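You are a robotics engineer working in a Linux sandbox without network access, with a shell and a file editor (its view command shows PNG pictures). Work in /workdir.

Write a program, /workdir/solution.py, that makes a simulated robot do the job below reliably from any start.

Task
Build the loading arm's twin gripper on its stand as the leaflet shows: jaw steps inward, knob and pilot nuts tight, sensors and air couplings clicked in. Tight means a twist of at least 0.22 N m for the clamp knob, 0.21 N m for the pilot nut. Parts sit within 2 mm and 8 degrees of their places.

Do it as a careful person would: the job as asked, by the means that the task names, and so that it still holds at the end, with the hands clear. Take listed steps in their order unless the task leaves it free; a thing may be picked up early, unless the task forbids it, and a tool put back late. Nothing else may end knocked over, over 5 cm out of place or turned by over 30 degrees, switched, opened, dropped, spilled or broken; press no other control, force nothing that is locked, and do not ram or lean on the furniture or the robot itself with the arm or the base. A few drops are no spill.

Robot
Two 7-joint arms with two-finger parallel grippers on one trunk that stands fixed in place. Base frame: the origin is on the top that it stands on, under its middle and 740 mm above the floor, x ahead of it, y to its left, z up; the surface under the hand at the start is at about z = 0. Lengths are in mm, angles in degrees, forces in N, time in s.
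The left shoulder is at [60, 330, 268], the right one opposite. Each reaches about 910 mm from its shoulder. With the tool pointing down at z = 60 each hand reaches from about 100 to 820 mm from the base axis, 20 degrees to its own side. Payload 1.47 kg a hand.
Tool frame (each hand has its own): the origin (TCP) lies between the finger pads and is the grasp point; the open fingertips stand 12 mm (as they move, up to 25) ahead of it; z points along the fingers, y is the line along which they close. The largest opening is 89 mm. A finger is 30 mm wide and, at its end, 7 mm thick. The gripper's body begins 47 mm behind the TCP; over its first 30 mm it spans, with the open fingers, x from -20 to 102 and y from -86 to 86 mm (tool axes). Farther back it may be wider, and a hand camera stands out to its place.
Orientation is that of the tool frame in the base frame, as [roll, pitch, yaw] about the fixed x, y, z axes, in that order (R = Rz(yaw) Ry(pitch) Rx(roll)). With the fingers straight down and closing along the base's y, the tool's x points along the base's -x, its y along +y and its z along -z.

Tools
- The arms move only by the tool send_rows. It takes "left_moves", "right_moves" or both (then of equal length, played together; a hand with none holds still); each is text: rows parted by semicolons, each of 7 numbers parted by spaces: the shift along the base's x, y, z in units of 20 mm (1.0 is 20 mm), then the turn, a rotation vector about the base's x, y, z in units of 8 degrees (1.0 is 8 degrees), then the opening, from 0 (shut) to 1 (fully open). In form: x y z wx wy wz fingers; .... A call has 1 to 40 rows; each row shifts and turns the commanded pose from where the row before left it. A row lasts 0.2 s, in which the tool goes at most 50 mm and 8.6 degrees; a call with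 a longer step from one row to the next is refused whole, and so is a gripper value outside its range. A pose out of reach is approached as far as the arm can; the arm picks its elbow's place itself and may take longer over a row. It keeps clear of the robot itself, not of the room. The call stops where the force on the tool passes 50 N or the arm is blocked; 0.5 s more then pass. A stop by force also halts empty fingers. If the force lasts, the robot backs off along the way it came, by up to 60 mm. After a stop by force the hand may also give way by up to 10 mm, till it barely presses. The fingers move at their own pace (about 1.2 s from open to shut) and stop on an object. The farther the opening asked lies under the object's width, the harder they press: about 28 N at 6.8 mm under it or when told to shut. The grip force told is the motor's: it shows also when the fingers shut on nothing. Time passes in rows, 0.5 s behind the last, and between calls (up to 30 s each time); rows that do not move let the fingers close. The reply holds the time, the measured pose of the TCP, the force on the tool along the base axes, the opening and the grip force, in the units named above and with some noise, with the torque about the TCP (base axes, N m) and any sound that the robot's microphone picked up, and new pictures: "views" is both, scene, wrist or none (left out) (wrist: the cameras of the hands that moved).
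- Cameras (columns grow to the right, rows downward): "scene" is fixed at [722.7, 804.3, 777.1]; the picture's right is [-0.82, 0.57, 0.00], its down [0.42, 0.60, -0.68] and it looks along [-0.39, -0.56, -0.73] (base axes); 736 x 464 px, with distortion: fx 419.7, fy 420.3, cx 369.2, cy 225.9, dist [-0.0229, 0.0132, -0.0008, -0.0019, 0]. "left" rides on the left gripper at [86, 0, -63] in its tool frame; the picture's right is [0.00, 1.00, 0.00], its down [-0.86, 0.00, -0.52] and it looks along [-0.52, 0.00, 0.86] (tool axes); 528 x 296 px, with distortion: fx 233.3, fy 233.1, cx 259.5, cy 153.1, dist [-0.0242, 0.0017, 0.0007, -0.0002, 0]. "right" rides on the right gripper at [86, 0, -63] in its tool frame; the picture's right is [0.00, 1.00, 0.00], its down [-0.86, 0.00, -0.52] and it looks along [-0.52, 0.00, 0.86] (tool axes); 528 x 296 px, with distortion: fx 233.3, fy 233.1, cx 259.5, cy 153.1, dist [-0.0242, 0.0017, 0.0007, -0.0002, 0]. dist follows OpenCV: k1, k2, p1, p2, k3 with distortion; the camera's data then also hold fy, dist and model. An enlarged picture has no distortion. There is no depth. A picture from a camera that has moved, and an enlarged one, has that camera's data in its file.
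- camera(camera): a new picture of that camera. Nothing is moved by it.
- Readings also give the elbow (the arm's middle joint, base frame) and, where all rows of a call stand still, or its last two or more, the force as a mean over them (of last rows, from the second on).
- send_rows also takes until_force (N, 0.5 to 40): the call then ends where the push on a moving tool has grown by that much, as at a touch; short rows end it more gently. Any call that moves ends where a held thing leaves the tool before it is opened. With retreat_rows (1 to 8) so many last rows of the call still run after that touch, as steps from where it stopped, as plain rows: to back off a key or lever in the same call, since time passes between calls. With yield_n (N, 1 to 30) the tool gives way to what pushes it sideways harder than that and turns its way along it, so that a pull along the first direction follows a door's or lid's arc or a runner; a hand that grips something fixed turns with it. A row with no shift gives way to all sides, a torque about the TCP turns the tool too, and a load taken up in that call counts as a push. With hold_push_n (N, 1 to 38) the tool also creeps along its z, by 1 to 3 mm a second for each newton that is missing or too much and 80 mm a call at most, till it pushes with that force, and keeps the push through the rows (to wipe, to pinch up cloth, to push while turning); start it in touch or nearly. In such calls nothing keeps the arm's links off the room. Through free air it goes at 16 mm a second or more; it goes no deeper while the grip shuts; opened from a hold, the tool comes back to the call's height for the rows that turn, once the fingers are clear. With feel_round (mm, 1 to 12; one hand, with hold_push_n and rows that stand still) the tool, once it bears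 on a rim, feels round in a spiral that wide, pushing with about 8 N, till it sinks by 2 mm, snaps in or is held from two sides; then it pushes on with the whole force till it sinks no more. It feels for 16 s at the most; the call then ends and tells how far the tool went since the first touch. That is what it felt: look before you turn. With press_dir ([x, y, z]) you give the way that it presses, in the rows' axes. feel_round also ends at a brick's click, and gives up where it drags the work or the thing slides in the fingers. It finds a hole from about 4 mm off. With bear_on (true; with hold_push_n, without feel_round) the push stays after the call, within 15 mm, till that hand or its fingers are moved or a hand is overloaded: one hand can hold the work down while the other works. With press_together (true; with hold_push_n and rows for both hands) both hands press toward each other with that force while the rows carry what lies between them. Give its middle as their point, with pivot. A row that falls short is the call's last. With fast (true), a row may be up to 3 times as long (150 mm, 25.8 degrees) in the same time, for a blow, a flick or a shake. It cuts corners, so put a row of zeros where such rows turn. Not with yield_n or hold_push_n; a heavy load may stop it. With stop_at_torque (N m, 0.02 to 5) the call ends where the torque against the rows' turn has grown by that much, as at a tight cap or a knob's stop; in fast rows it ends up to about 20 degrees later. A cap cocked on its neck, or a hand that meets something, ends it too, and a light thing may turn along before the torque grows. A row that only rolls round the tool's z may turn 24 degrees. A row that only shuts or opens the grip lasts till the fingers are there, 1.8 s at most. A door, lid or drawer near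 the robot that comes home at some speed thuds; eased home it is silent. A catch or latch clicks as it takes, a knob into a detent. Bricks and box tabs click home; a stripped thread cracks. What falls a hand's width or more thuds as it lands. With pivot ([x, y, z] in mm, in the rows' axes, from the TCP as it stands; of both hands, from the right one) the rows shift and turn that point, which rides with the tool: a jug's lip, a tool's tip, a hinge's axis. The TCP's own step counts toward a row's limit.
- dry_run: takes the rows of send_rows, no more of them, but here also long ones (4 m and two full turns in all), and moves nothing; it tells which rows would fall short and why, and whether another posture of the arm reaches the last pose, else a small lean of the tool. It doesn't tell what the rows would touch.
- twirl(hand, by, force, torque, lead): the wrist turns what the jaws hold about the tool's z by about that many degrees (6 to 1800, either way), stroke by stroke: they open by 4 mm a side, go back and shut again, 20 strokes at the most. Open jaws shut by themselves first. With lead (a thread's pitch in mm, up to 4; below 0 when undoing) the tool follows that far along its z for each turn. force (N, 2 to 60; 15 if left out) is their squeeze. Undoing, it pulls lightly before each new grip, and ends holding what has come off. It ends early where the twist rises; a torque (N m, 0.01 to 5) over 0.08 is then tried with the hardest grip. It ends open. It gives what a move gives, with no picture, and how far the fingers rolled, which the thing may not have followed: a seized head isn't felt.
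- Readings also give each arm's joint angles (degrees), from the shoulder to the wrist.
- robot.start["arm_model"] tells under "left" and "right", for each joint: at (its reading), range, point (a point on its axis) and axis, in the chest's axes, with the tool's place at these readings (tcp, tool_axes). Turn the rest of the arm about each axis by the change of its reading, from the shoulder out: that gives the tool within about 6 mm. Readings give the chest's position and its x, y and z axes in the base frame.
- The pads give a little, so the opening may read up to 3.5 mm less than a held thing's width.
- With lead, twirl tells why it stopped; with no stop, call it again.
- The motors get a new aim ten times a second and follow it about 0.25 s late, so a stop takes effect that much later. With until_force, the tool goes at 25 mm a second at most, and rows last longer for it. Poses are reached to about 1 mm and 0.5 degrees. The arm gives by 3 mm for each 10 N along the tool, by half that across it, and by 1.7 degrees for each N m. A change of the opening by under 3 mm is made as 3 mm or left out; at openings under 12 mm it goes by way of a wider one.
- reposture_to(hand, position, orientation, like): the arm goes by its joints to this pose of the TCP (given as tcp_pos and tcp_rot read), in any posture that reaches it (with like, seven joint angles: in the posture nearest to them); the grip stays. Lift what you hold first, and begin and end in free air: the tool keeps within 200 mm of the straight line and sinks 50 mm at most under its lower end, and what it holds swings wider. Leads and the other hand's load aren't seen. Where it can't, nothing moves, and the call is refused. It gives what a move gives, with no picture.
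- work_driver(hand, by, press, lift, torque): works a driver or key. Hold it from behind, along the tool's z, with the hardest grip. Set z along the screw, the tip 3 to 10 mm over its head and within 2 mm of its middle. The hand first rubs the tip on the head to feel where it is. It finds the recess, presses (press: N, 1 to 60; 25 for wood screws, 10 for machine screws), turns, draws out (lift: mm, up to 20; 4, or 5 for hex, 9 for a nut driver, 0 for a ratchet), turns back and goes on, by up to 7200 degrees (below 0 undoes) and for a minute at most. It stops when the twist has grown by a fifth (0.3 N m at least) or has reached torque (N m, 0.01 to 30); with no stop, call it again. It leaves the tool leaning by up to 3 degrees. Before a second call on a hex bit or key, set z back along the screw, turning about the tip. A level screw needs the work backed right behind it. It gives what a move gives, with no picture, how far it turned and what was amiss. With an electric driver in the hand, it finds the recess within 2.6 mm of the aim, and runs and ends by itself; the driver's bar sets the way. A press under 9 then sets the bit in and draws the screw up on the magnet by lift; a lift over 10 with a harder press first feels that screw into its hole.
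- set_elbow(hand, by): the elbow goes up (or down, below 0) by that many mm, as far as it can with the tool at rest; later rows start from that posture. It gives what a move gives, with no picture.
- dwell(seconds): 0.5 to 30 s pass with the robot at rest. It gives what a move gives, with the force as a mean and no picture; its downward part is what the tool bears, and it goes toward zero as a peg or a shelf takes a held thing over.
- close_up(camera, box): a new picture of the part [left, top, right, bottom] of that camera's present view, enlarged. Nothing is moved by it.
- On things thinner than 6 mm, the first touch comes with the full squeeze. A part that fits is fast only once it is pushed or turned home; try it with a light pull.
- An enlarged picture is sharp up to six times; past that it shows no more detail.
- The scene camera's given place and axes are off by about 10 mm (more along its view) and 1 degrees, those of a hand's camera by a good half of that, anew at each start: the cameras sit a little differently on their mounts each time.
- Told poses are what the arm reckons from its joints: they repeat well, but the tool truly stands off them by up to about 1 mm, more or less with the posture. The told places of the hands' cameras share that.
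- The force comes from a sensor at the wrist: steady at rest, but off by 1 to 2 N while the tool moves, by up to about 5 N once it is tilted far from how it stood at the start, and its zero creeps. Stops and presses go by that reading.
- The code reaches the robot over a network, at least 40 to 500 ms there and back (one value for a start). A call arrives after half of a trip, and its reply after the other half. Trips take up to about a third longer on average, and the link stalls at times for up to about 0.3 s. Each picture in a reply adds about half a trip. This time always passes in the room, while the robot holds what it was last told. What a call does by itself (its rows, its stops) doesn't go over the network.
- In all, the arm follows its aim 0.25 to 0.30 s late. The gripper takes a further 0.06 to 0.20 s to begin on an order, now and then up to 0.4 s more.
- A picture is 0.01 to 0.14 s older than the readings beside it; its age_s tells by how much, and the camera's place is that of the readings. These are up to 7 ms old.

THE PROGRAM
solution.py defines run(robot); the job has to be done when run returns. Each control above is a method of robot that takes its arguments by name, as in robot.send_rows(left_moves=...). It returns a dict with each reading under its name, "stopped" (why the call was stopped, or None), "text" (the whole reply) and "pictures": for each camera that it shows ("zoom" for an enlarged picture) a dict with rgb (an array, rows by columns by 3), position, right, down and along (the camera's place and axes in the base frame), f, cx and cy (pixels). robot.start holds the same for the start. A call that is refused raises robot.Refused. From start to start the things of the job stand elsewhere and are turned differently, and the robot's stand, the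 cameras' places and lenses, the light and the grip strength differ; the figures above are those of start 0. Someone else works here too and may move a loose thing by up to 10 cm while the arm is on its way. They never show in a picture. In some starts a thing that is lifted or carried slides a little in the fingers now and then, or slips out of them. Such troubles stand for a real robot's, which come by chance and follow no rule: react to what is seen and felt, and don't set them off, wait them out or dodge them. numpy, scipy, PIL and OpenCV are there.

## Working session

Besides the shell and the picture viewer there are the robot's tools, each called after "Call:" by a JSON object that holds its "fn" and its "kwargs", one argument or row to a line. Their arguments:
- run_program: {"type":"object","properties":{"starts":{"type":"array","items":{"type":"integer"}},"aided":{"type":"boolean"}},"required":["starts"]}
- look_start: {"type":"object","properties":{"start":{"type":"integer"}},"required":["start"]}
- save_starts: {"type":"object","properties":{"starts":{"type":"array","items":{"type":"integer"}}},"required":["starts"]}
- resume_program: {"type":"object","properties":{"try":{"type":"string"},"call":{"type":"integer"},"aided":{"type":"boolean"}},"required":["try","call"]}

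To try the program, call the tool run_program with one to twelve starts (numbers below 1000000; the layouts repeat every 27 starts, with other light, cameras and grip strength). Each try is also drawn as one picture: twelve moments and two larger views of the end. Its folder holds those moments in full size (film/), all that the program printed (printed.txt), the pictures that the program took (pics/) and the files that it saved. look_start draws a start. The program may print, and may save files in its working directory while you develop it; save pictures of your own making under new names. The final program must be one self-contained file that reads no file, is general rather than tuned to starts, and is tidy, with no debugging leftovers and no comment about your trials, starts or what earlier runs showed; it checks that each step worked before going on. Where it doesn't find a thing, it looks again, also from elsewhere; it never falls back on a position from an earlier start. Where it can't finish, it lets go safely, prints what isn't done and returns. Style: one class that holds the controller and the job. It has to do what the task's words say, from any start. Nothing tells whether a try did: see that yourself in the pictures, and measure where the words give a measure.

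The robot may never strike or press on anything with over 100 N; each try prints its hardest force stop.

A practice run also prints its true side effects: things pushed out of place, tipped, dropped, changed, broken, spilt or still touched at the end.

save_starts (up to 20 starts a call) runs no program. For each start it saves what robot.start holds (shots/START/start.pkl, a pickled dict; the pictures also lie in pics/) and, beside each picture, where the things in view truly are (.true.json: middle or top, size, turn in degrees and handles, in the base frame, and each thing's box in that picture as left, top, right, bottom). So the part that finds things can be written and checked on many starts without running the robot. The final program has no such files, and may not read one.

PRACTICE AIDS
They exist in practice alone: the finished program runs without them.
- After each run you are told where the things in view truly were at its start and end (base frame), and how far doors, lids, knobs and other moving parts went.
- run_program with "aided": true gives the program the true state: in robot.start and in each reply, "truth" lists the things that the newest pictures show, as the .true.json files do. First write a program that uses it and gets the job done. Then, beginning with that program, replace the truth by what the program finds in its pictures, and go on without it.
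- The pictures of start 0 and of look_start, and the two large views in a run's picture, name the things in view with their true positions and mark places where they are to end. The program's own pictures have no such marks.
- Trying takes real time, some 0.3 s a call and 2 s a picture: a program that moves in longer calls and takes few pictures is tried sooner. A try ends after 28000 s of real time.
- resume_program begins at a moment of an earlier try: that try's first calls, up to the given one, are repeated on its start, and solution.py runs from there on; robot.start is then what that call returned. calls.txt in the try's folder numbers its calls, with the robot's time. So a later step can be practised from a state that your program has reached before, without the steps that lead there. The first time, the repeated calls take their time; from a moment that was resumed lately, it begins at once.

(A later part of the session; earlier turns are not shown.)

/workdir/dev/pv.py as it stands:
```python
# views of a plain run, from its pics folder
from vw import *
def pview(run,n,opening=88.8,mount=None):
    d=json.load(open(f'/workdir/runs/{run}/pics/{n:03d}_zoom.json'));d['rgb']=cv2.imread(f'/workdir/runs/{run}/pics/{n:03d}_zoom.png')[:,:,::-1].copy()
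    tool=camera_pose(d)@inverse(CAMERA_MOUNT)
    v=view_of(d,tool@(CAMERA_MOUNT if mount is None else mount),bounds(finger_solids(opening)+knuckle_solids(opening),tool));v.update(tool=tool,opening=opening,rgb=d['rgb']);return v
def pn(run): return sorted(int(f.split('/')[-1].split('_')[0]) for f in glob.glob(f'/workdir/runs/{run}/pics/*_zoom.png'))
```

Call:
{"fn": "run_program", "kwargs": {
  "starts": [80002,80007,80009,80013,80014,80015,80016,80017,80019,80021,80023,80027],
  "aided": false
}}

```text
start 80002: the program ran to its end; ended at 2550 s after 858 calls; force stops 0; side effects: none; picture: runs/036_start80002/film.png
truly, at the start (base frame, mm): carrier bar middle [467.0, -99.0, 55.0], turned -45.0 degrees; gripper body middle [191.0, -232.0, 18.0], turned 136.0 degrees; jaw cover middle [166.0, 228.0, 12.0], turned -146.0 degrees; stepped jaw middle [887.0, -317.0, 15.0], turned 146.0 degrees; stepped jaw middle [563.0, -448.0, 15.0], turned -135.0 degrees; stepped jaw middle [831.0, -354.0, 15.0], turned 3.0 degrees; gripper body middle [271.0, 46.0, 18.0], turned -6.0 degrees; jaw cover middle [128.0, -130.0, 12.0], turned 28.0 degrees; stepped jaw middle [770.0, -156.0, 15.0], turned -95.0 degrees; stepped jaw middle [357.0, -337.0, 15.0], turned 48.0 degrees; stepped jaw middle [675.0, -186.0, 15.0], turned -51.0 degrees; clamp knob middle [697.0, -326.0, 16.0], turned 45.0 degrees; pilot nut middle [295.0, -313.0, 11.0], turned 33.0 degrees; jaw sensor middle [670.0, -249.0, 7.0], turned -9.0 degrees; air coupling middle [781.0, -364.0, 8.0], turned 86.0 degrees; pilot nut middle [493.0, -349.0, 11.0], turned -28.0 degrees
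truly, at the end (base frame, mm): carrier bar middle [368.0, -198.0, 71.0], turned -45.0 degrees; gripper body middle [429.0, -261.0, 58.0], turned -165.0 degrees; jaw cover middle [429.0, -258.0, 88.0], turned -130.0 degrees; stepped jaw middle [434.0, -282.0, 81.0], turned -75.0 degrees; stepped jaw middle [284.0, -131.0, 81.0], turned 165.0 degrees; stepped jaw middle [404.0, -252.0, 81.0], turned 165.0 degrees; gripper body middle [310.0, -136.0, 58.0], turned -45.0 degrees; jaw cover middle [309.0, -137.0, 88.0], turned -60.0 degrees; stepped jaw middle [446.0, -240.0, 81.0], turned 44.0 degrees; stepped jaw middle [315.0, -162.0, 81.0], turned -75.0 degrees; stepped jaw middle [326.0, -120.0, 81.0], turned 45.0 degrees; clamp knob middle [368.0, -198.0, 56.0], turned -158.0 degrees; pilot nut middle [308.0, -138.0, 111.0], turned -171.0 degrees; jaw sensor middle [276.0, -84.0, 52.0], turned 82.0 degrees; air coupling middle [460.0, -312.0, 49.0], turned -80.0 degrees; pilot nut middle [428.0, -258.0, 111.0], turned 143.0 degrees
Setback: the bar slipped out of the fingers.
Setback: the jaw slipped out of the fingers.
Setback: the jaw slipped out of the fingers.
Setback: the jaw slipped out of the fingers.
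Setback: the jaw slipped out of the fingers.
Setback: the sensor has slid in the fingers.
Setback: the sensor cannot be set down as planned.
Setback: the sensor slipped out of the fingers.
The twin gripper is built.

start 80007: the program ran to its end; ended at 1966 s after 570 calls; force stops 0; side effects: none; picture: runs/036_start80007/film.png
truly, at the start (base frame, mm): carrier bar middle [467.0, 170.0, 55.0], turned -135.0 degrees; gripper body middle [270.0, 408.0, 18.0], turned 176.0 degrees; wedge piston middle [557.0, 511.0, 23.0], turned 118.0 degrees; jaw cover middle [633.0, 493.0, 12.0], turned 55.0 degrees; stepped jaw middle [343.0, -177.0, 15.0], turned -138.0 degrees; stepped jaw middle [237.0, 122.0, 15.0], turned -101.0 degrees; gripper body middle [458.0, 446.0, 18.0], turned -100.0 degrees; wedge piston middle [531.0, 372.0, 23.0], turned 53.0 degrees; jaw cover middle [797.0, 271.0, 12.0], turned 2.0 degrees; stepped jaw middle [329.0, 123.0, 15.0], turned -123.0 degrees; stepped jaw middle [438.0, 217.0, 15.0], turned -153.0 degrees; stepped jaw middle [218.0, 23.0, 15.0], turned -123.0 degrees; clamp knob middle [331.0, -20.0, 16.0], turned 105.0 degrees; pilot nut middle [474.0, 86.0, 11.0], turned -25.0 degrees; jaw sensor middle [507.0, 280.0, 7.0], turned -69.0 degrees; air coupling middle [137.0, 103.0, 8.0], turned -73.0 degrees
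truly, at the end (base frame, mm): carrier bar middle [368.0, 268.0, 71.0], turned -135.0 degrees; gripper body middle [426.0, 328.0, 58.0], turned 105.0 degrees; wedge piston middle [428.0, 328.0, 75.0], turned 155.0 degrees; jaw cover middle [429.0, 328.0, 88.0], turned 27.0 degrees; stepped jaw middle [314.0, 232.0, 81.0], turned 75.0 degrees; stepped jaw middle [326.0, 191.0, 81.0], turned -45.0 degrees; stepped jaw middle [446.0, 310.0, 81.0], turned -45.0 degrees; gripper body middle [310.0, 207.0, 58.0], turned -135.0 degrees; wedge piston middle [308.0, 208.0, 75.0], turned 22.0 degrees; jaw cover middle [308.0, 208.0, 88.0], turned 1.0 degrees; stepped jaw middle [404.0, 322.0, 81.0], turned -165.0 degrees; stepped jaw middle [435.0, 352.0, 81.0], turned 75.0 degrees; stepped jaw middle [284.0, 202.0, 81.0], turned -165.0 degrees; clamp knob middle [368.0, 269.0, 56.0], turned -7.0 degrees; pilot nut middle [428.0, 328.0, 111.0], turned 155.0 degrees; jaw sensor middle [275.0, 155.0, 52.0], turned -34.0 degrees
Setback: the fingers do not get round the body as planned.
The twin gripper is built.

start 80009: the program ran to its end; ended at 1970 s after 622 calls; force stops 0; side effects: none; picture: runs/036_start80009/film.png
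truly, at the start (base frame, mm): carrier bar middle [440.0, 223.0, 50.0], turned 45.0 degrees; gripper body middle [383.0, 620.0, 18.0], turned -83.0 degrees; wedge piston middle [481.0, 522.0, 23.0], turned 73.0 degrees; jaw cover middle [677.0, 459.0, 12.0], turned -23.0 degrees; stepped jaw middle [365.0, 378.0, 15.0], turned 35.0 degrees; stepped jaw middle [62.0, -159.0, 15.0], turned 57.0 degrees; stepped jaw middle [282.0, 4.0, 15.0], turned -109.0 degrees; gripper body middle [517.0, 441.0, 18.0], turned 86.0 degrees; wedge piston middle [617.0, 288.0, 23.0], turned 122.0 degrees; jaw cover middle [231.0, 476.0, 12.0], turned 70.0 degrees; stepped jaw middle [37.0, 125.0, 15.0], turned 144.0 degrees; stepped jaw middle [447.0, 93.0, 15.0], turned 18.0 degrees; clamp knob middle [127.0, 102.0, 16.0], turned -126.0 degrees; pilot nut middle [514.0, 124.0, 11.0], turned 43.0 degrees; jaw sensor middle [156.0, -8.0, 7.0], turned -73.0 degrees; air coupling middle [144.0, -178.0, 8.0], turned -48.0 degrees
truly, at the end (base frame, mm): carrier bar middle [332.0, 233.0, 71.0], turned -135.0 degrees; gripper body middle [274.0, 171.0, 58.0], turned -135.0 degrees; wedge piston middle [272.0, 173.0, 75.0], turned 39.0 degrees; jaw cover middle [393.0, 293.0, 88.0], turned -83.0 degrees; stepped jaw middle [410.0, 275.0, 81.0], turned -45.0 degrees; stepped jaw middle [290.0, 155.0, 81.0], turned -46.0 degrees; stepped jaw middle [369.0, 287.0, 81.0], turned -165.0 degrees; gripper body middle [390.0, 293.0, 58.0], turned 105.0 degrees; wedge piston middle [393.0, 293.0, 75.0], turned 165.0 degrees; jaw cover middle [273.0, 172.0, 88.0], turned 71.0 degrees; stepped jaw middle [248.0, 166.0, 81.0], turned -165.0 degrees; stepped jaw middle [279.0, 197.0, 81.0],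 turned 74.0 degrees; stepped jaw middle [399.0, 318.0, 81.0], turned 75.0 degrees; clamp knob middle [332.0, 233.0, 56.0], turned 63.0 degrees; pilot nut middle [392.0, 293.0, 111.0], turned 175.0 degrees; jaw sensor middle [446.0, 326.0, 52.0], turned -34.0 degrees
Setback: the coupling has not clicked in.
The twin gripper is built.

start 80013: the program ran to its end; ended at 2440 s after 783 calls; force stops 0; side effects: none; picture: runs/036_start80013/film.png
truly, at the start (base frame, mm): carrier bar middle [502.0, 134.0, 55.0], turned -135.0 degrees; gripper body middle [804.0, 422.0, 18.0], turned 12.0 degrees; wedge piston middle [337.0, 417.0, 23.0], turned 77.0 degrees; jaw cover middle [724.0, 481.0, 12.0], turned -173.0 degrees; stepped jaw middle [200.0, -162.0, 15.0], turned 62.0 degrees; stepped jaw middle [342.0, -15.0, 15.0], turned -172.0 degrees; stepped jaw middle [390.0, 116.0, 15.0], turned 120.0 degrees; gripper body middle [720.0, 345.0, 18.0], turned 2.0 degrees; wedge piston middle [440.0, 387.0, 23.0], turned 131.0 degrees; jaw cover middle [625.0, 385.0, 12.0], turned -107.0 degrees; stepped jaw middle [388.0, 342.0, 15.0], turned 30.0 degrees; stepped jaw middle [210.0, 335.0, 15.0], turned -80.0 degrees; stepped jaw middle [280.0, 245.0, 15.0], turned 140.0 degrees; clamp knob middle [432.0, -181.0, 16.0], turned 141.0 degrees; pilot nut middle [317.0, 277.0, 11.0], turned -152.0 degrees; jaw sensor middle [347.0, 76.0, 7.0], turned -60.0 degrees
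truly, at the end (base frame, mm): carrier bar middle [403.0, 233.0, 71.0], turned -135.0 degrees; gripper body middle [343.0, 175.0, 58.0], turned -15.0 degrees; wedge piston middle [343.0, 173.0, 75.0], turned 128.0 degrees; jaw cover middle [343.0, 172.0, 88.0], turned -174.0 degrees; stepped jaw middle [481.0, 276.0, 81.0], turned -45.0 degrees; stepped jaw middle [360.0, 155.0, 81.0], turned -45.0 degrees; stepped jaw middle [470.0, 317.0, 81.0], turned 75.0 degrees; gripper body middle [464.0, 296.0, 58.0], turned -15.0 degrees; wedge piston middle [463.0, 293.0, 75.0], turned 112.0 degrees; jaw cover middle [464.0, 293.0, 88.0], turned -103.0 degrees; stepped jaw middle [439.0, 287.0, 81.0], turned -165.0 degrees; stepped jaw middle [318.0, 166.0, 81.0], turned -165.0 degrees; stepped jaw middle [350.0, 197.0, 81.0], turned 75.0 degrees; clamp knob middle [403.0, 233.0, 56.0], turned -67.0 degrees; pilot nut middle [463.0, 293.0, 111.0], turned 44.0 degrees; jaw sensor middle [517.0, 326.0, 52.0], turned 12.0 degrees
Setback: the piston slipped out of the fingers.
Setback: the piston slipped out of the fingers.
Setback: the piston slipped out of the fingers.
Setback: the jaw slipped out of the fingers.
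Setback: the cover slipped out of the fingers.
The twin gripper is built.

start 80014: the program ran to its end; ended at 2347 s after 804 calls; force stops 0; side effects: none; picture: runs/036_start80014/film.png
truly, at the start (base frame, mm): carrier bar middle [467.0, 99.0, 55.0], turned -135.0 degrees; gripper body middle [317.0, 314.0, 18.0], turned -123.0 degrees; wedge piston middle [450.0, 465.0, 23.0], turned -53.0 degrees; jaw cover middle [514.0, 502.0, 12.0], turned -40.0 degrees; stepped jaw middle [357.0, -207.0, 15.0], turned 147.0 degrees; stepped jaw middle [157.0, 198.0, 15.0], turned -20.0 degrees; stepped jaw middle [103.0, -2.0, 15.0], turned 37.0 degrees; gripper body middle [644.0, 475.0, 18.0], turned 172.0 degrees; wedge piston middle [481.0, 422.0, 23.0], turned 42.0 degrees; jaw cover middle [639.0, 283.0, 12.0], turned 133.0 degrees; stepped jaw middle [181.0, -33.0, 15.0], turned 93.0 degrees; stepped jaw middle [319.0, -81.0, 15.0], turned 140.0 degrees; stepped jaw middle [140.0, -124.0, 15.0], turned 111.0 degrees; clamp knob middle [163.0, 52.0, 16.0], turned 1.0 degrees; pilot nut middle [275.0, 3.0, 11.0], turned 144.0 degrees; jaw sensor middle [238.0, 241.0, 7.0], turned -49.0 degrees
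truly, at the end (base frame, mm): carrier bar middle [368.0, 198.0, 71.0], turned -135.0 degrees; gripper body middle [429.0, 256.0, 58.0], turned -135.0 degrees; wedge piston middle [308.0, 137.0, 75.0], turned -83.0 degrees; jaw cover middle [308.0, 137.0, 88.0], turned -28.0 degrees; stepped jaw middle [284.0, 132.0, 81.0], turned -165.0 degrees; stepped jaw middle [314.0, 162.0, 81.0], turned 74.0 degrees; stepped jaw middle [325.0, 120.0, 81.0], turned -46.0 degrees; gripper body middle [305.0, 137.0, 58.0], turned 104.0 degrees; wedge piston middle [428.0, 258.0, 75.0], turned 72.0 degrees; jaw cover middle [428.0, 257.0, 88.0], turned 87.0 degrees; stepped jaw middle [434.0, 282.0, 81.0], turned 75.0 degrees; stepped jaw middle [446.0, 240.0, 81.0], turned -45.0 degrees; stepped jaw middle [404.0, 251.0, 81.0], turned -165.0 degrees; clamp knob middle [368.0, 198.0, 56.0], turned -72.0 degrees; pilot nut middle [308.0, 138.0, 111.0], turned -10.0 degrees; jaw sensor middle [481.0, 291.0, 52.0], turned -11.0 degrees
Setback: the jaw stands proud of its seat.
Setback: the jaw slipped out of the fingers.
Setback: the nut slipped out of the fingers.
Setback: the sensor has slid in the fingers.
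Setback: the sensor cannot be set down as planned.
Setback: the sensor slipped out of the fingers.
The twin gripper is built.

start 80015: the program ran to its end; ended at 1893 s after 692 calls; force stops 0; side effects: none; picture: runs/036_start80015/film.png
truly, at the start (base frame, mm): carrier bar middle [467.0, -170.0, 55.0], turned -45.0 degrees; gripper body middle [222.0, -276.0, 18.0], turned 47.0 degrees; wedge piston middle [356.0, 73.0, 23.0], turned -149.0 degrees; jaw cover middle [166.0, 58.0, 12.0], turned 125.0 degrees; stepped jaw middle [646.0, -300.0, 15.0], turned -96.0 degrees; stepped jaw middle [262.0, -457.0, 15.0], turned -169.0 degrees; stepped jaw middle [792.0, -433.0, 15.0], turned 72.0 degrees; gripper body middle [67.0, -160.0, 18.0], turned 10.0 degrees; wedge piston middle [381.0, 4.0, 23.0], turned 39.0 degrees; jaw cover middle [209.0, -73.0, 12.0], turned -28.0 degrees; stepped jaw middle [333.0, -145.0, 15.0], turned -10.0 degrees; stepped jaw middle [220.0, -399.0, 15.0], turned 101.0 degrees; stepped jaw middle [626.0, -230.0, 15.0], turned 92.0 degrees; clamp knob middle [756.0, -350.0, 16.0], turned -162.0 degrees; pilot nut middle [484.0, -99.0, 11.0], turned 29.0 degrees; jaw sensor middle [545.0, -453.0, 7.0], turned 52.0 degrees
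truly, at the end (base frame, mm): carrier bar middle [368.0, -269.0, 71.0], turned -45.0 degrees; gripper body middle [426.0, -328.0, 58.0], turned 75.0 degrees; wedge piston middle [308.0, -209.0, 75.0], turned -172.0 degrees; jaw cover middle [429.0, -329.0, 88.0], turned 124.0 degrees; stepped jaw middle [315.0, -233.0, 81.0], turned -75.0 degrees; stepped jaw middle [284.0, -202.0, 81.0], turned 165.0 degrees; stepped jaw middle [404.0, -322.0, 81.0], turned 165.0 degrees; gripper body middle [310.0, -207.0, 58.0], turned -44.0 degrees; wedge piston middle [428.0, -329.0, 75.0], turned 24.0 degrees; jaw cover middle [309.0, -209.0, 88.0], turned -120.0 degrees; stepped jaw middle [325.0, -191.0, 81.0], turned 46.0 degrees; stepped jaw middle [435.0, -353.0, 81.0], turned -75.0 degrees; stepped jaw middle [446.0, -311.0, 81.0], turned 45.0 degrees; clamp knob middle [368.0, -269.0, 56.0], turned 19.0 degrees; pilot nut middle [428.0, -329.0, 111.0], turned -122.0 degrees; jaw sensor middle [275.0, -155.0, 52.0], turned 34.0 degrees
Setback: the fingers do not get round the cover as planned.
The twin gripper is built.

start 80016: the program ran to its end; ended at 1708 s after 662 calls; force stops 0; side effects: none; picture: runs/036_start80016/film.png
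truly, at the start (base frame, mm): carrier bar middle [467.0, -170.0, 55.0], turned -45.0 degrees; gripper body middle [71.0, -150.0, 18.0], turned 14.0 degrees; wedge piston middle [178.0, -67.0, 23.0], turned 35.0 degrees; jaw cover middle [291.0, 69.0, 12.0], turned -115.0 degrees; stepped jaw middle [637.0, -495.0, 15.0], turned -88.0 degrees; stepped jaw middle [506.0, -458.0, 15.0], turned -118.0 degrees; stepped jaw middle [708.0, -351.0, 15.0], turned -63.0 degrees; gripper body middle [183.0, -255.0, 18.0], turned -50.0 degrees; wedge piston middle [219.0, 81.0, 23.0], turned -148.0 degrees; jaw cover middle [259.0, -88.0, 12.0], turned -149.0 degrees; stepped jaw middle [294.0, -512.0, 15.0], turned -176.0 degrees; stepped jaw middle [447.0, -438.0, 15.0], turned -136.0 degrees; stepped jaw middle [548.0, -379.0, 15.0], turned -66.0 degrees; clamp knob middle [731.0, -297.0, 16.0], turned -57.0 degrees; pilot nut middle [357.0, -460.0, 11.0], turned 134.0 degrees; jaw sensor middle [472.0, -83.0, 7.0], turned -140.0 degrees
truly, at the end (base frame, mm): carrier bar middle [368.0, -269.0, 71.0], turned -45.0 degrees; gripper body middle [310.0, -206.0, 58.0], turned -45.0 degrees; wedge piston middle [308.0, -208.0, 75.0], turned 80.0 degrees; jaw cover middle [291.0, 69.0, 12.0], turned -115.0 degrees; stepped jaw middle [637.0, -495.0, 15.0], turned -88.0 degrees; stepped jaw middle [404.0, -322.0, 81.0], turned 165.0 degrees; stepped jaw middle [446.0, -311.0, 81.0], turned 45.0 degrees; gripper body middle [430.0, -327.0, 58.0], turned -45.0 degrees; wedge piston middle [428.0, -329.0, 75.0], turned -177.0 degrees; jaw cover middle [259.0, -88.0, 12.0], turned -149.0 degrees; stepped jaw middle [315.0, -232.0, 81.0], turned -75.0 degrees; stepped jaw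 middle [285.0, -202.0, 81.0], turned 165.0 degrees; stepped jaw middle [326.0, -190.0, 81.0], turned 45.0 degrees; clamp knob middle [368.0, -269.0, 56.0], turned 117.0 degrees; pilot nut middle [357.0, -460.0, 11.0], turned 134.0 degrees; jaw sensor middle [472.0, -83.0, 7.0], turned -140.0 degrees
Setback: no jaw is found that can be taken.
Setback: no jaw is found that can be taken.
Setback: no jaw is found that can be taken.
Setback: no jaw is found that can be taken.
Setback: no jaw is found that can be taken.
Setback: no jaw is found that can be taken.
Setback: no jaw is found that can be taken.
Setback: no jaw is found that can be taken.
Setback: no jaw is found that can be taken.
Setback: no jaw is found that can be taken.
Not fitted: jaw, cover, cover, nut, nut, coupling, coupling, sensor, sensor.

start 80017: the program ran to its end; ended at 2359 s after 760 calls; force stops 0; side effects: none; picture: runs/036_start80017/film.png
truly, at the start (base frame, mm): carrier bar middle [502.0, 134.0, 55.0], turned -135.0 degrees; gripper body middle [460.0, 518.0, 18.0], turned -86.0 degrees; wedge piston middle [762.0, 317.0, 23.0], turned 179.0 degrees; jaw cover middle [579.0, 393.0, 12.0], turned -68.0 degrees; stepped jaw middle [369.0, -169.0, 15.0], turned 34.0 degrees; stepped jaw middle [296.0, -187.0, 15.0], turned 28.0 degrees; stepped jaw middle [93.0, 192.0, 15.0], turned 30.0 degrees; gripper body middle [754.0, 451.0, 18.0], turned 41.0 degrees; wedge piston middle [672.0, 420.0, 23.0], turned -64.0 degrees; jaw cover middle [655.0, 487.0, 12.0], turned -62.0 degrees; stepped jaw middle [496.0, 214.0, 15.0], turned 83.0 degrees; stepped jaw middle [236.0, -186.0, 15.0], turned 80.0 degrees; stepped jaw middle [281.0, 38.0, 15.0], turned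 -68.0 degrees; clamp knob middle [87.0, -210.0, 16.0], turned -158.0 degrees; pilot nut middle [215.0, 164.0, 11.0], turned -91.0 degrees; jaw sensor middle [273.0, -125.0, 7.0], turned -110.0 degrees
truly, at the end (base frame, mm): carrier bar middle [403.0, 233.0, 71.0], turned -135.0 degrees; gripper body middle [465.0, 292.0, 58.0], turned -135.0 degrees; wedge piston middle [343.0, 173.0, 75.0], turned 150.0 degrees; jaw cover middle [464.0, 293.0, 88.0], turned -96.0 degrees; stepped jaw middle [470.0, 318.0, 81.0], turned 75.0 degrees; stepped jaw middle [361.0, 155.0, 81.0], turned -45.0 degrees; stepped jaw middle [350.0, 197.0, 81.0], turned 76.0 degrees; gripper body middle [341.0, 172.0, 58.0], turned 105.0 degrees; wedge piston middle [463.0, 293.0, 75.0], turned -78.0 degrees; jaw cover middle [344.0, 173.0, 88.0], turned -62.0 degrees; stepped jaw middle [481.0, 276.0, 81.0], turned -45.0 degrees; stepped jaw middle [440.0, 287.0, 81.0], turned -165.0 degrees; stepped jaw middle [319.0, 166.0, 81.0], turned -165.0 degrees; clamp knob middle [403.0, 233.0, 56.0], turned -85.0 degrees; pilot nut middle [463.0, 293.0, 111.0], turned -147.0 degrees; jaw sensor middle [517.0, 326.0, 52.0], turned -10.0 degrees
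Setback: the knob slipped out of the fingers.
Setback: the jaw slipped out of the fingers.
Setback: the jaw slipped out of the fingers.
Setback: the coupling slipped out of the fingers.
Setback: the sensor slipped out of the fingers.
The twin gripper is built.

start 80019: the program ran to its end; ended at 1850 s after 636 calls; force stops 0; side effects: none; picture: runs/036_start80019/film.png
truly, at the start (base frame, mm): carrier bar middle [483.0, 226.0, 55.0], turned -150.0 degrees; gripper body middle [751.0, 289.0, 18.0], turned 146.0 degrees; wedge piston middle [289.0, 460.0, 23.0], turned -113.0 degrees; jaw cover middle [455.0, 614.0, 12.0], turned 120.0 degrees; stepped jaw middle [290.0, 338.0, 15.0], turned 73.0 degrees; stepped jaw middle [320.0, 98.0, 15.0], turned 152.0 degrees; stepped jaw middle [328.0, 42.0, 15.0], turned 150.0 degrees; gripper body middle [618.0, 604.0, 18.0], turned 45.0 degrees; wedge piston middle [393.0, 392.0, 23.0], turned 24.0 degrees; jaw cover middle [694.0, 493.0, 12.0], turned 126.0 degrees; stepped jaw middle [294.0, -6.0, 15.0], turned 154.0 degrees; stepped jaw middle [449.0, 41.0, 15.0], turned -145.0 degrees; clamp knob middle [186.0, 361.0, 16.0], turned -76.0 degrees; pilot nut middle [270.0, -57.0, 11.0], turned 127.0 degrees; air coupling middle [251.0, -160.0, 8.0], turned -31.0 degrees; pilot nut middle [143.0, 54.0, 11.0], turned 138.0 degrees
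truly, at the end (base frame, mm): carrier bar middle [368.0, 269.0, 71.0], turned -135.0 degrees; gripper body middle [305.0, 208.0, 58.0], turned 104.0 degrees; wedge piston middle [308.0, 209.0, 75.0], turned -143.0 degrees; jaw cover middle [429.0, 329.0, 88.0], turned 90.0 degrees; stepped jaw middle [434.0, 353.0, 81.0], turned 76.0 degrees; stepped jaw middle [446.0, 312.0, 81.0], turned -45.0 degrees; stepped jaw middle [315.0, 233.0, 81.0], turned 74.0 degrees; gripper body middle [426.0, 328.0, 58.0], turned 106.0 degrees; wedge piston middle [428.0, 329.0, 75.0], turned 68.0 degrees; jaw cover middle [308.0, 208.0, 88.0], turned 123.0 degrees; stepped jaw middle [325.0, 191.0, 81.0], turned -46.0 degrees; stepped jaw middle [404.0, 322.0, 81.0], turned -165.0 degrees; stepped jaw middle [284.0, 203.0, 81.0], turned -165.0 degrees; clamp knob middle [368.0, 269.0, 56.0], turned -35.0 degrees; pilot nut middle [308.0, 209.0, 111.0], turned -60.0 degrees; jaw sensor middle [482.0, 362.0, 52.0], turned -12.0 degrees
Setback: the fingers do not get round the knob as planned.
The twin gripper is built.

start 80021: the program ran to its end; ended at 761 s after 407 calls; force stops 0; side effects: none; picture: runs/036_start80021/film.png
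truly, at the start (base frame, mm): carrier bar middle [467.0, 170.0, 55.0], turned -135.0 degrees; gripper body middle [714.0, 414.0, 18.0], turned 58.0 degrees; wedge piston middle [441.0, 454.0, 23.0], turned -122.0 degrees; jaw cover middle [614.0, 347.0, 12.0], turned 0.0 degrees; stepped jaw middle [342.0, 12.0, 15.0], turned -146.0 degrees; stepped jaw middle [280.0, 349.0, 15.0], turned -147.0 degrees; stepped jaw middle [49.0, -70.0, 15.0], turned -51.0 degrees; gripper body middle [342.0, 430.0, 18.0], turned -27.0 degrees; wedge piston middle [509.0, 404.0, 23.0], turned 166.0 degrees; jaw cover middle [785.0, 320.0, 12.0], turned -54.0 degrees; stepped jaw middle [149.0, 118.0, 15.0], turned -118.0 degrees; stepped jaw middle [259.0, 77.0, 15.0], turned 41.0 degrees; pilot nut middle [369.0, -180.0, 11.0], turned -83.0 degrees; jaw sensor middle [161.0, -28.0, 7.0], turned -50.0 degrees; air coupling middle [324.0, -138.0, 8.0], turned 133.0 degrees; pilot nut middle [183.0, -169.0, 11.0], turned 13.0 degrees
truly, at the end (base frame, mm): carrier bar middle [448.0, 181.0, 23.0], turned -139.0 degrees; gripper body middle [714.0, 414.0, 18.0], turned 58.0 degrees; wedge piston middle [441.0, 454.0, 23.0], turned -122.0 degrees; jaw cover middle [614.0, 347.0, 12.0], turned 0.0 degrees; stepped jaw middle [342.0, 12.0, 15.0], turned -146.0 degrees; stepped jaw middle [280.0, 349.0, 15.0], turned -147.0 degrees; stepped jaw middle [49.0, -70.0, 15.0], turned -51.0 degrees; gripper body middle [342.0, 430.0, 18.0], turned -27.0 degrees; wedge piston middle [509.0, 404.0, 23.0], turned 166.0 degrees; jaw cover middle [785.0, 320.0, 12.0], turned -54.0 degrees; stepped jaw middle [290.0, -26.0, 15.0], turned -94.0 degrees; stepped jaw middle [149.0, 118.0,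 15.0], turned -118.0 degrees; stepped jaw middle [259.0, 77.0, 15.0], turned 41.0 degrees; clamp knob middle [230.0, -54.0, 16.0], turned -136.0 degrees; pilot nut middle [369.0, -180.0, 11.0], turned -83.0 degrees; jaw sensor middle [161.0, -28.0, 7.0], turned -50.0 degrees
Setback: the bar slipped out of the fingers.
Setback: no bar is found that can be taken.
Setback: no bar is found that can be taken.
Setback: no bar is found that can be taken.
Setback: no bar is found that can be taken.
Setback: no bar is found that can be taken.
Setback: no bar is found that can be taken.
Setback: no bar is found that can be taken.
Setback: no bar is found that can be taken.
Setback: no bar is found that can be taken.
Not fitted: bar, knob, body, body, piston, piston, jaw, jaw, jaw, jaw, jaw, jaw, cover, cover, nut, nut, coupling, coupling, sensor, sensor.

start 80023: the program ran to its end; ended at 2296 s after 820 calls; force stops 0; side effects: none; picture: runs/036_start80023/film.png
truly, at the start (base frame, mm): carrier bar middle [410.0, 250.0, 55.0], turned -90.0 degrees; gripper body middle [168.0, 497.0, 18.0], turned -162.0 degrees; wedge piston middle [364.0, 443.0, 23.0], turned -170.0 degrees; jaw cover middle [69.0, 613.0, 12.0], turned -177.0 degrees; stepped jaw middle [304.0, 60.0, 15.0], turned -113.0 degrees; stepped jaw middle [535.0, -1.0, 15.0], turned -57.0 degrees; stepped jaw middle [408.0, -3.0, 15.0], turned -60.0 degrees; gripper body middle [358.0, 571.0, 18.0], turned -145.0 degrees; wedge piston middle [317.0, 448.0, 23.0], turned 87.0 degrees; jaw cover middle [462.0, 471.0, 12.0], turned 100.0 degrees; stepped jaw middle [334.0, 103.0, 15.0], turned -116.0 degrees; stepped jaw middle [188.0, 214.0, 15.0], turned -33.0 degrees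; stepped jaw middle [427.0, -155.0, 15.0], turned -20.0 degrees; clamp knob middle [604.0, -31.0, 16.0], turned 22.0 degrees; jaw sensor middle [200.0, 56.0, 7.0], turned 159.0 degrees; air coupling middle [555.0, -215.0, 8.0], turned -69.0 degrees
truly, at the end (base frame, mm): carrier bar middle [270.0, 250.0, 71.0], turned -90.0 degrees; gripper body middle [268.0, 163.0, 58.0], turned 150.0 degrees; jaw cover middle [270.0, 164.0, 88.0], turned 124.0 degrees; stepped jaw middle [295.0, 165.0, 81.0], turned 0.0 degrees; stepped jaw middle [257.0, 187.0, 81.0], turned 119.0 degrees; stepped jaw middle [258.0, 356.0, 81.0], turned 120.0 degrees; gripper body middle [269.0, 333.0, 58.0], turned 150.0 degrees; jaw cover middle [271.0, 335.0, 88.0], turned 114.0 degrees; stepped jaw middle [258.0, 313.0, 81.0], turned -120.0 degrees; stepped jaw middle [257.0, 143.0, 81.0], turned -120.0 degrees; stepped jaw middle [296.0, 335.0, 81.0], turned 0.0 degrees; clamp knob middle [270.0, 250.0, 56.0], turned 90.0 degrees; pilot nut middle [270.0, 165.0, 111.0], turned 173.0 degrees; jaw sensor middle [285.0, 104.0, 52.0], turned 175.0 degrees; air coupling middle [255.0, 396.0, 49.0], turned 125.0 degrees; pilot nut middle [270.0, 335.0, 111.0], turned -46.0 degrees
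Setback: the jaw slipped out of the fingers.
Setback: the jaw has slid in the fingers.
Setback: the jaw slipped out of the fingers.
Setback: the jaw has slid in the fingers.
Setback: the sensor slipped out of the fingers.
Setback: the sensor has slid in the fingers.
Setback: the sensor cannot be set down as planned.
The twin gripper is built.

start 80027: the program ran to its end; ended at 2143 s after 661 calls; force stops 0; side effects: none; picture: runs/036_start80027/film.png
truly, at the start (base frame, mm): carrier bar middle [467.0, 170.0, 55.0], turned -135.0 degrees; gripper body middle [692.0, 607.0, 18.0], turned -147.0 degrees; wedge piston middle [729.0, 431.0, 23.0], turned -4.0 degrees; jaw cover middle [344.0, 494.0, 12.0], turned 134.0 degrees; stepped jaw middle [286.0, 392.0, 15.0], turned 50.0 degrees; stepped jaw middle [63.0, 57.0, 15.0], turned 85.0 degrees; stepped jaw middle [149.0, 65.0, 15.0], turned -101.0 degrees; gripper body middle [588.0, 354.0, 18.0], turned -36.0 degrees; wedge piston middle [518.0, 409.0, 23.0], turned 5.0 degrees; jaw cover middle [745.0, 290.0, 12.0], turned 5.0 degrees; stepped jaw middle [303.0, 354.0, 15.0], turned -102.0 degrees; stepped jaw middle [404.0, 14.0, 15.0], turned 115.0 degrees; stepped jaw middle [108.0, 212.0, 15.0], turned -36.0 degrees; clamp knob middle [328.0, -132.0, 16.0], turned -65.0 degrees; pilot nut middle [158.0, 264.0, 11.0], turned 75.0 degrees; jaw sensor middle [329.0, -20.0, 7.0], turned -96.0 degrees
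truly, at the end (base frame, mm): carrier bar middle [368.0, 269.0, 71.0], turned -135.0 degrees; gripper body middle [310.0, 207.0, 58.0], turned -135.0 degrees; wedge piston middle [308.0, 208.0, 75.0], turned -35.0 degrees; jaw cover middle [428.0, 328.0, 88.0], turned 103.0 degrees; stepped jaw middle [446.0, 311.0, 81.0], turned -45.0 degrees; stepped jaw middle [284.0, 202.0, 81.0], turned -165.0 degrees; stepped jaw middle [404.0, 322.0, 81.0], turned -165.0 degrees; gripper body middle [429.0, 331.0, 58.0], turned -15.0 degrees; wedge piston middle [428.0, 328.0, 75.0], turned -13.0 degrees; jaw cover middle [308.0, 208.0, 88.0], turned 20.0 degrees; stepped jaw middle [434.0, 353.0, 81.0], turned 76.0 degrees; stepped jaw middle [326.0, 191.0, 81.0], turned -45.0 degrees; stepped jaw middle [315.0, 233.0, 81.0], turned 75.0 degrees; clamp knob middle [368.0, 269.0, 56.0], turned 51.0 degrees; pilot nut middle [308.0, 209.0, 111.0], turned -174.0 degrees; jaw sensor middle [275.0, 155.0, 52.0], turned -34.0 degrees
Setback: the bar slipped out of the fingers.
Setback: the coupling slipped out of the fingers.
Setback: the sensor has slid in the fingers.
The twin gripper is built.
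```

```bash
cd /workdir; for d in runs/036_*; do echo $d $(stat -c '%y' $d/film.png | cut -c12-19) $(ls $d/pics/*.png | wc -l) $(stat -c '%y' $(ls $d/pics/*.png | head -1) | cut -c12-19); done; grep -n "    def \|^def " solution.py | sed -n 1,200p | awk -F'def ' '{printf "%s%s; ", $1, $2}' | tr -s ' ' | cut -c1-9000; cat dev/ps.py; tail -30 runs/036_start80016/calls.txt | cut -c1-150
```

```text
runs/036_start80002 00:00:00 170 00:00:00
runs/036_start80007 00:00:00 108 00:00:00
runs/036_start80009 00:00:00 118 00:00:00
runs/036_start80013 00:00:00 149 00:00:00
runs/036_start80014 00:00:00 152 00:00:00
runs/036_start80015 00:00:00 129 00:00:00
runs/036_start80016 00:00:00 195 00:00:00
runs/036_start80017 00:00:00 150 00:00:00
runs/036_start80019 00:00:00 108 00:00:00
runs/036_start80021 00:00:00 146 00:00:00
runs/036_start80023 00:00:00 148 00:00:00
runs/036_start80027 00:00:00 117 00:00:00
20:turn(vector):; 24:turn_vector(rotation):; 28:frame(x=0.0, y=0.0, z=0.0, roll=0.0, pitch=0.0, yaw=0.0):; 36:pose_of(position, rotation):; 42:inverse(pose):; 46:place(pose, points):; 50:nudged(pose, change):; 55:raised(pose, height):; 59:gap(a, b):; 65:tilt(pose):; 69:heading(vector):; 73:wrapped(angle):; 77:unit(vector):; 81:blend(start, end, share):; 85:line(start, end, stride=40.0, swing=8.0):; 98:lathe(profile, colour, x=0.0, y=0.0, pose=None):; 109:prism(outline, low, high, colour, pose=None):; 117:block(x0, x1, y0, y1, low, high, colour, pose=None, corner=0.0):; 123:post(radius, low, high, colour, x=0.0, y=0.0, chamfer=0.0):; 128:hole(radius, low, high, x=0.0, y=0.0, chamfer=0.7):; 133:bounds(solids, pose):; 140:grown(boxes, margin):; 144:in_bounds_axes(boxes, points):; 149:distances(boxes, points):; 159:hidden_by(boxes, points, eye):; 176:within(solids, points, skin=0.15):; 194:edge_points(solids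, eye, spacing):; 246:polar(radius, angle):; 250:stand_model():; 260:bar_model():; 272:body_model():; 282:rack_model():; 331:rested(kind, rotation, spot):; 337:period(kind, roll, pitch):; 343:filling(kind):; 351:attitudes(kind, *ways):; 358:all_attitudes(kind):; 366:thing_at(kind, pose):; 372:middle_of(thing):; 376:upset(kind, pose):; 381:lies_as_usual(kind, pose):; 409:other(hand):; 413:posture(hand, pose):; 444:arm_terms(hand, pose, wrist_angle):; 455:arm_pose(hand, terms):; 461:fingertip(opening):; 466:finger_solids(opening):; 475:knuckle_solids(opening):; 482:hand_balls(opening):; 501:swept_balls(first, last):; 507:arm_balls(hand, elbow, wrist):; 513:swung_elbows(hand, elbow, wrist):; 521:arm_base(hand):; 532:rows(start, poses, opening):; 539:sweep(hand, start, end):; 547:clearance(hand, pose, balls, boxes):; 557:detours(first, last):; 559: over(end, height):; 581:routes(hand, start, wrist_angle, goal, balls, boxes):; 587: free(pose):; 601:vantage(point, yaw, lean, distance):; 609:pixels(view, points):; 615:camera_pose(picture):; 620:view_of(picture, pose, fingers):; 628:on_plane(view, spots, height):; 635:nearest_edges(view, spots, normals, reach):; 650:seen_edges(view, solids, pose, camera, blockers):; 664:level_edges(view, solids, pose, blockers):; 677:fit_edges(sights, spread, reaches):; 719:fit_pose(views, solids, pose, spread, reaches, blockers=NOTHING):; 738:ramp(value, low, high):; 742:blurred(image, sigma):; 746:colours_in(image, likely):; 771:edge_maps(image, grain):; 781:with_colours(view, point=None, boxes=NOTHING):; 796:with_evidence(view, point=None, boxes=NOTHING):; 805:painted(view, solids, pose, stride=1):; 820:in_picture(view, spots, margin=0):; 824:cover_of(view, solids, pose):; 832:edge_layers(view, to_camera, points, directions):; 838:best_shift(view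, solids, pose, reach, with_edges, blockers=NOTHING):; 860:slid(view, kind, pose, reach, with_edges):; 868:shown_share(view, kind, pose, boxes):; 876:colour_match(view, kind, pose):; 883:examined(views, kind, pose, boxes, free=(3, 3, 0, 0, 0, 10)):; 894:convincing(thing, expected=False):; 900:plausible(view, tries, boxes):; 907:part_at(view, pixel, kinds, boxes):; 928:overlaps(thing, boxes):; 932:accounted_for(view, marks, boxes, on_bench):; 942:kinds_at(view, pixel, scale):; 955:parts_in(view, sought, boxes, known, on_bench):; 980:without(view, kind, boxes, on_bench):; 991:shows(view, points, boxes):; 998:strange_points(views, boxes):; 1020:centred(views, kind, poses, count, reach, with_edges):; 1035:part_round(views, kind, point, boxes):; 1041: about(point, rotations):; 1061:rough_poses(views, kind, colour, boxes=NOTHING, least=0.3):; 1090:views_of(views, kind, pose, boxes, least=0.45):; 1096:best_fit(views, kind, poses, boxes):; 1098: fitted(pose):; 1113:big_thing(views, kind, poses, reach, boxes=NOTHING):; 1122:fallen_bar(views, footprint, boxes):; 1133:lies_about(kind, pose):; 1140:leaflet_in(view, stand):; 1157:in_sight(tool, points, farthest, boxes):; 1167:rough_mount(view):; 1179:calibrated(mount, finger_views, stand_views, solids, stand):; 1181: camera(view, change):; 1237:spins(kind):; 1244:grips(kind):; 1265:part_points(kind):; 1272:stance(hand, tool, width, rise, boxes, slants):; 1296:stances(hand, kind, pose, boxes, rise, steepest=66, skew=8, bias=lambda tool: 0, slants=(0,), choice=None):; 1312: ranked(number):; 1323:cheapest(kind, start, end):; 1336:moves(hand, kind, takes, way, spots, boxes):; 1349:ways_out(thing, boxes):; 1359:presses(thing):; 1373:drags(hand, thing, boxes, bias):; 1385:ways_to_lay(kind, below=np.inf):; 1408: __init__(self, robot):; 1432: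 call(self, control, **arguments):; 1442: tool(self, hand=None):; 1446: width(self):; 1449: force(self):; 1452: joints(self):; 1455: reset_aim(self):; 1458: send(self, poses, **options):; 1465: follow(self, poses, opening=None, **options):; 1483: go(self, goal, stride=40.0, **options):; 1486: rise(self, height):; 1491: set_fingers(self, opening):; 1494: check_hold(self):; 1498: lose(self, kind, how):; 1503: assembly(self):; 1508: fixtures(self):; 1513: obstacles(self, hand, but=None):; 1530: load_balls(self, points, opening):; 1535: meets_itself(self, poses, opening):; 1540: travel(self, goals, opening=None, onward=()):; 1547: fingers_can_move(pose):; 1566: take_way(self, poses, opening):; 1580: unwind(self, height, lean):; 1589: resting_poses(self, hand):; 1591: merit(pose):; 1598: park(self):; 1602: use(self, hand):; 1612: look(self, point=None, zoom=1.0, middle=None):; 1626: place_stand(self, views, least):; 1634: find_stand(self):; 1648: calibrate(self):; 1676: find_leaflet(self):; 1689: on_bench(self, points):; 1693: bench_points(self, spacing):; 1699: known(self, *kinds):; 1702: to_fit(self):; 1706: short_of_parts(self, kind):; 1709: forget(self, things):; 1712: blockers(self):; 1715: certainties(self):; 1719: take_in_big_things(self, views):; 1730: take_in(self, view, shown=0.8):; 1758: probe(self, views, kind):; 1768: search(self, points, farthest=560, stops=9):; 1795: search_round(self, point):; 1804: views_round(self, point):; 1826: study(self, thing):; 1840: inspect(self, thing):; 1857: bias(self, hand, eager=True):; 1859: cost(tool):; 1866: takes(self, hand, thing):; 1870: seatings(self, kind, seat, steepest, but=None):; 1879: free_spots(self, hand, kind):; 1896: plan_move(self, hand, thing, seatings=None):; 1902: onward(goal):; 1921: plan_for(self, things, seatings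):; 1931: plan_room(self, things):; 1938: plan_drag(self, things):; 1943: choose(self, kind, seat):; 1968: approach(self, plan):; 1990: drag(self, plan):; 2004: fetch(self, kind, seat):; 2018: regain(self, kind, seat):; 2036: grasp(self, plan):; 2059: lift_clear(self, slant):; 2064: way(shift):; 2068: merit(shift):; 2075: let_go(self, opening, height):; 2080: put_down(self, puts=()):; 2096: ways_down(self):; 2107: see_held(self, view):; 2111: fitted(start, spread):; 2112: shifted(change):; 2129: see_stand(self, view, blockers=NOTHING):; 2135: line_up(self, seat, puts):; 2157: short_of(self, tool):; 2160: press(self, force, rows=3, **options):; 2163: lower(self, tool, force):; 
import sys,cv2,numpy as np
from pv import pn
run,cols,sc=sys.argv[1],int(sys.argv[2]),float(sys.argv[3]);W=pn(run);ns=[]
for a in sys.argv[4:]:
    ns+=[n for n in W if int(a.split('..')[0])<=n<=int(a.split('..')[-1])]
ims=[]
for n in ns:
    im=cv2.resize(cv2.imread(f'/workdir/runs/{run}/pics/{n:03d}_zoom.png'),(int(528*sc),int(296*sc)),interpolation=cv2.INTER_AREA);cv2.putText(im,str(n),(2,13),0,.5,(0,0,255),2);ims.append(im)
while len(ims)%cols: ims.append(0*ims[0])
cv2.imwrite('/workdir/v/a.png',np.vstack([np.hstack(ims[i:i+cols]) for i in range(0,len(ims),cols)]))
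633 1497.2 s dry_run
634 1499.1 s send_rows
635 1499.3 s close_up
636 1499.6 s close_up
637 1500.1 s dry_run
638 1502.3 s send_rows
639 1502.4 s close_up
640 1502.7 s close_up
641 1529.8 s send_rows
642 1530.8 s send_rows
643 1549.6 s send_rows
644 1550.7 s send_rows
645 1569.0 s send_rows
646 1570.1 s send_rows
647 1588.6 s send_rows
648 1589.7 s send_rows
649 1607.5 s send_rows
650 1608.6 s send_rows
651 1626.6 s send_rows
652 1627.7 s send_rows
653 1646.2 s send_rows
654 1647.3 s send_rows
655 1665.2 s send_rows
656 1666.3 s send_rows
657 1684.7 s send_rows
658 1686.0 s send_rows
659 1703.0 s send_rows
660 1704.1 s send_rows
661 1704.3 s dry_run
662 1707.6 s send_rows
```

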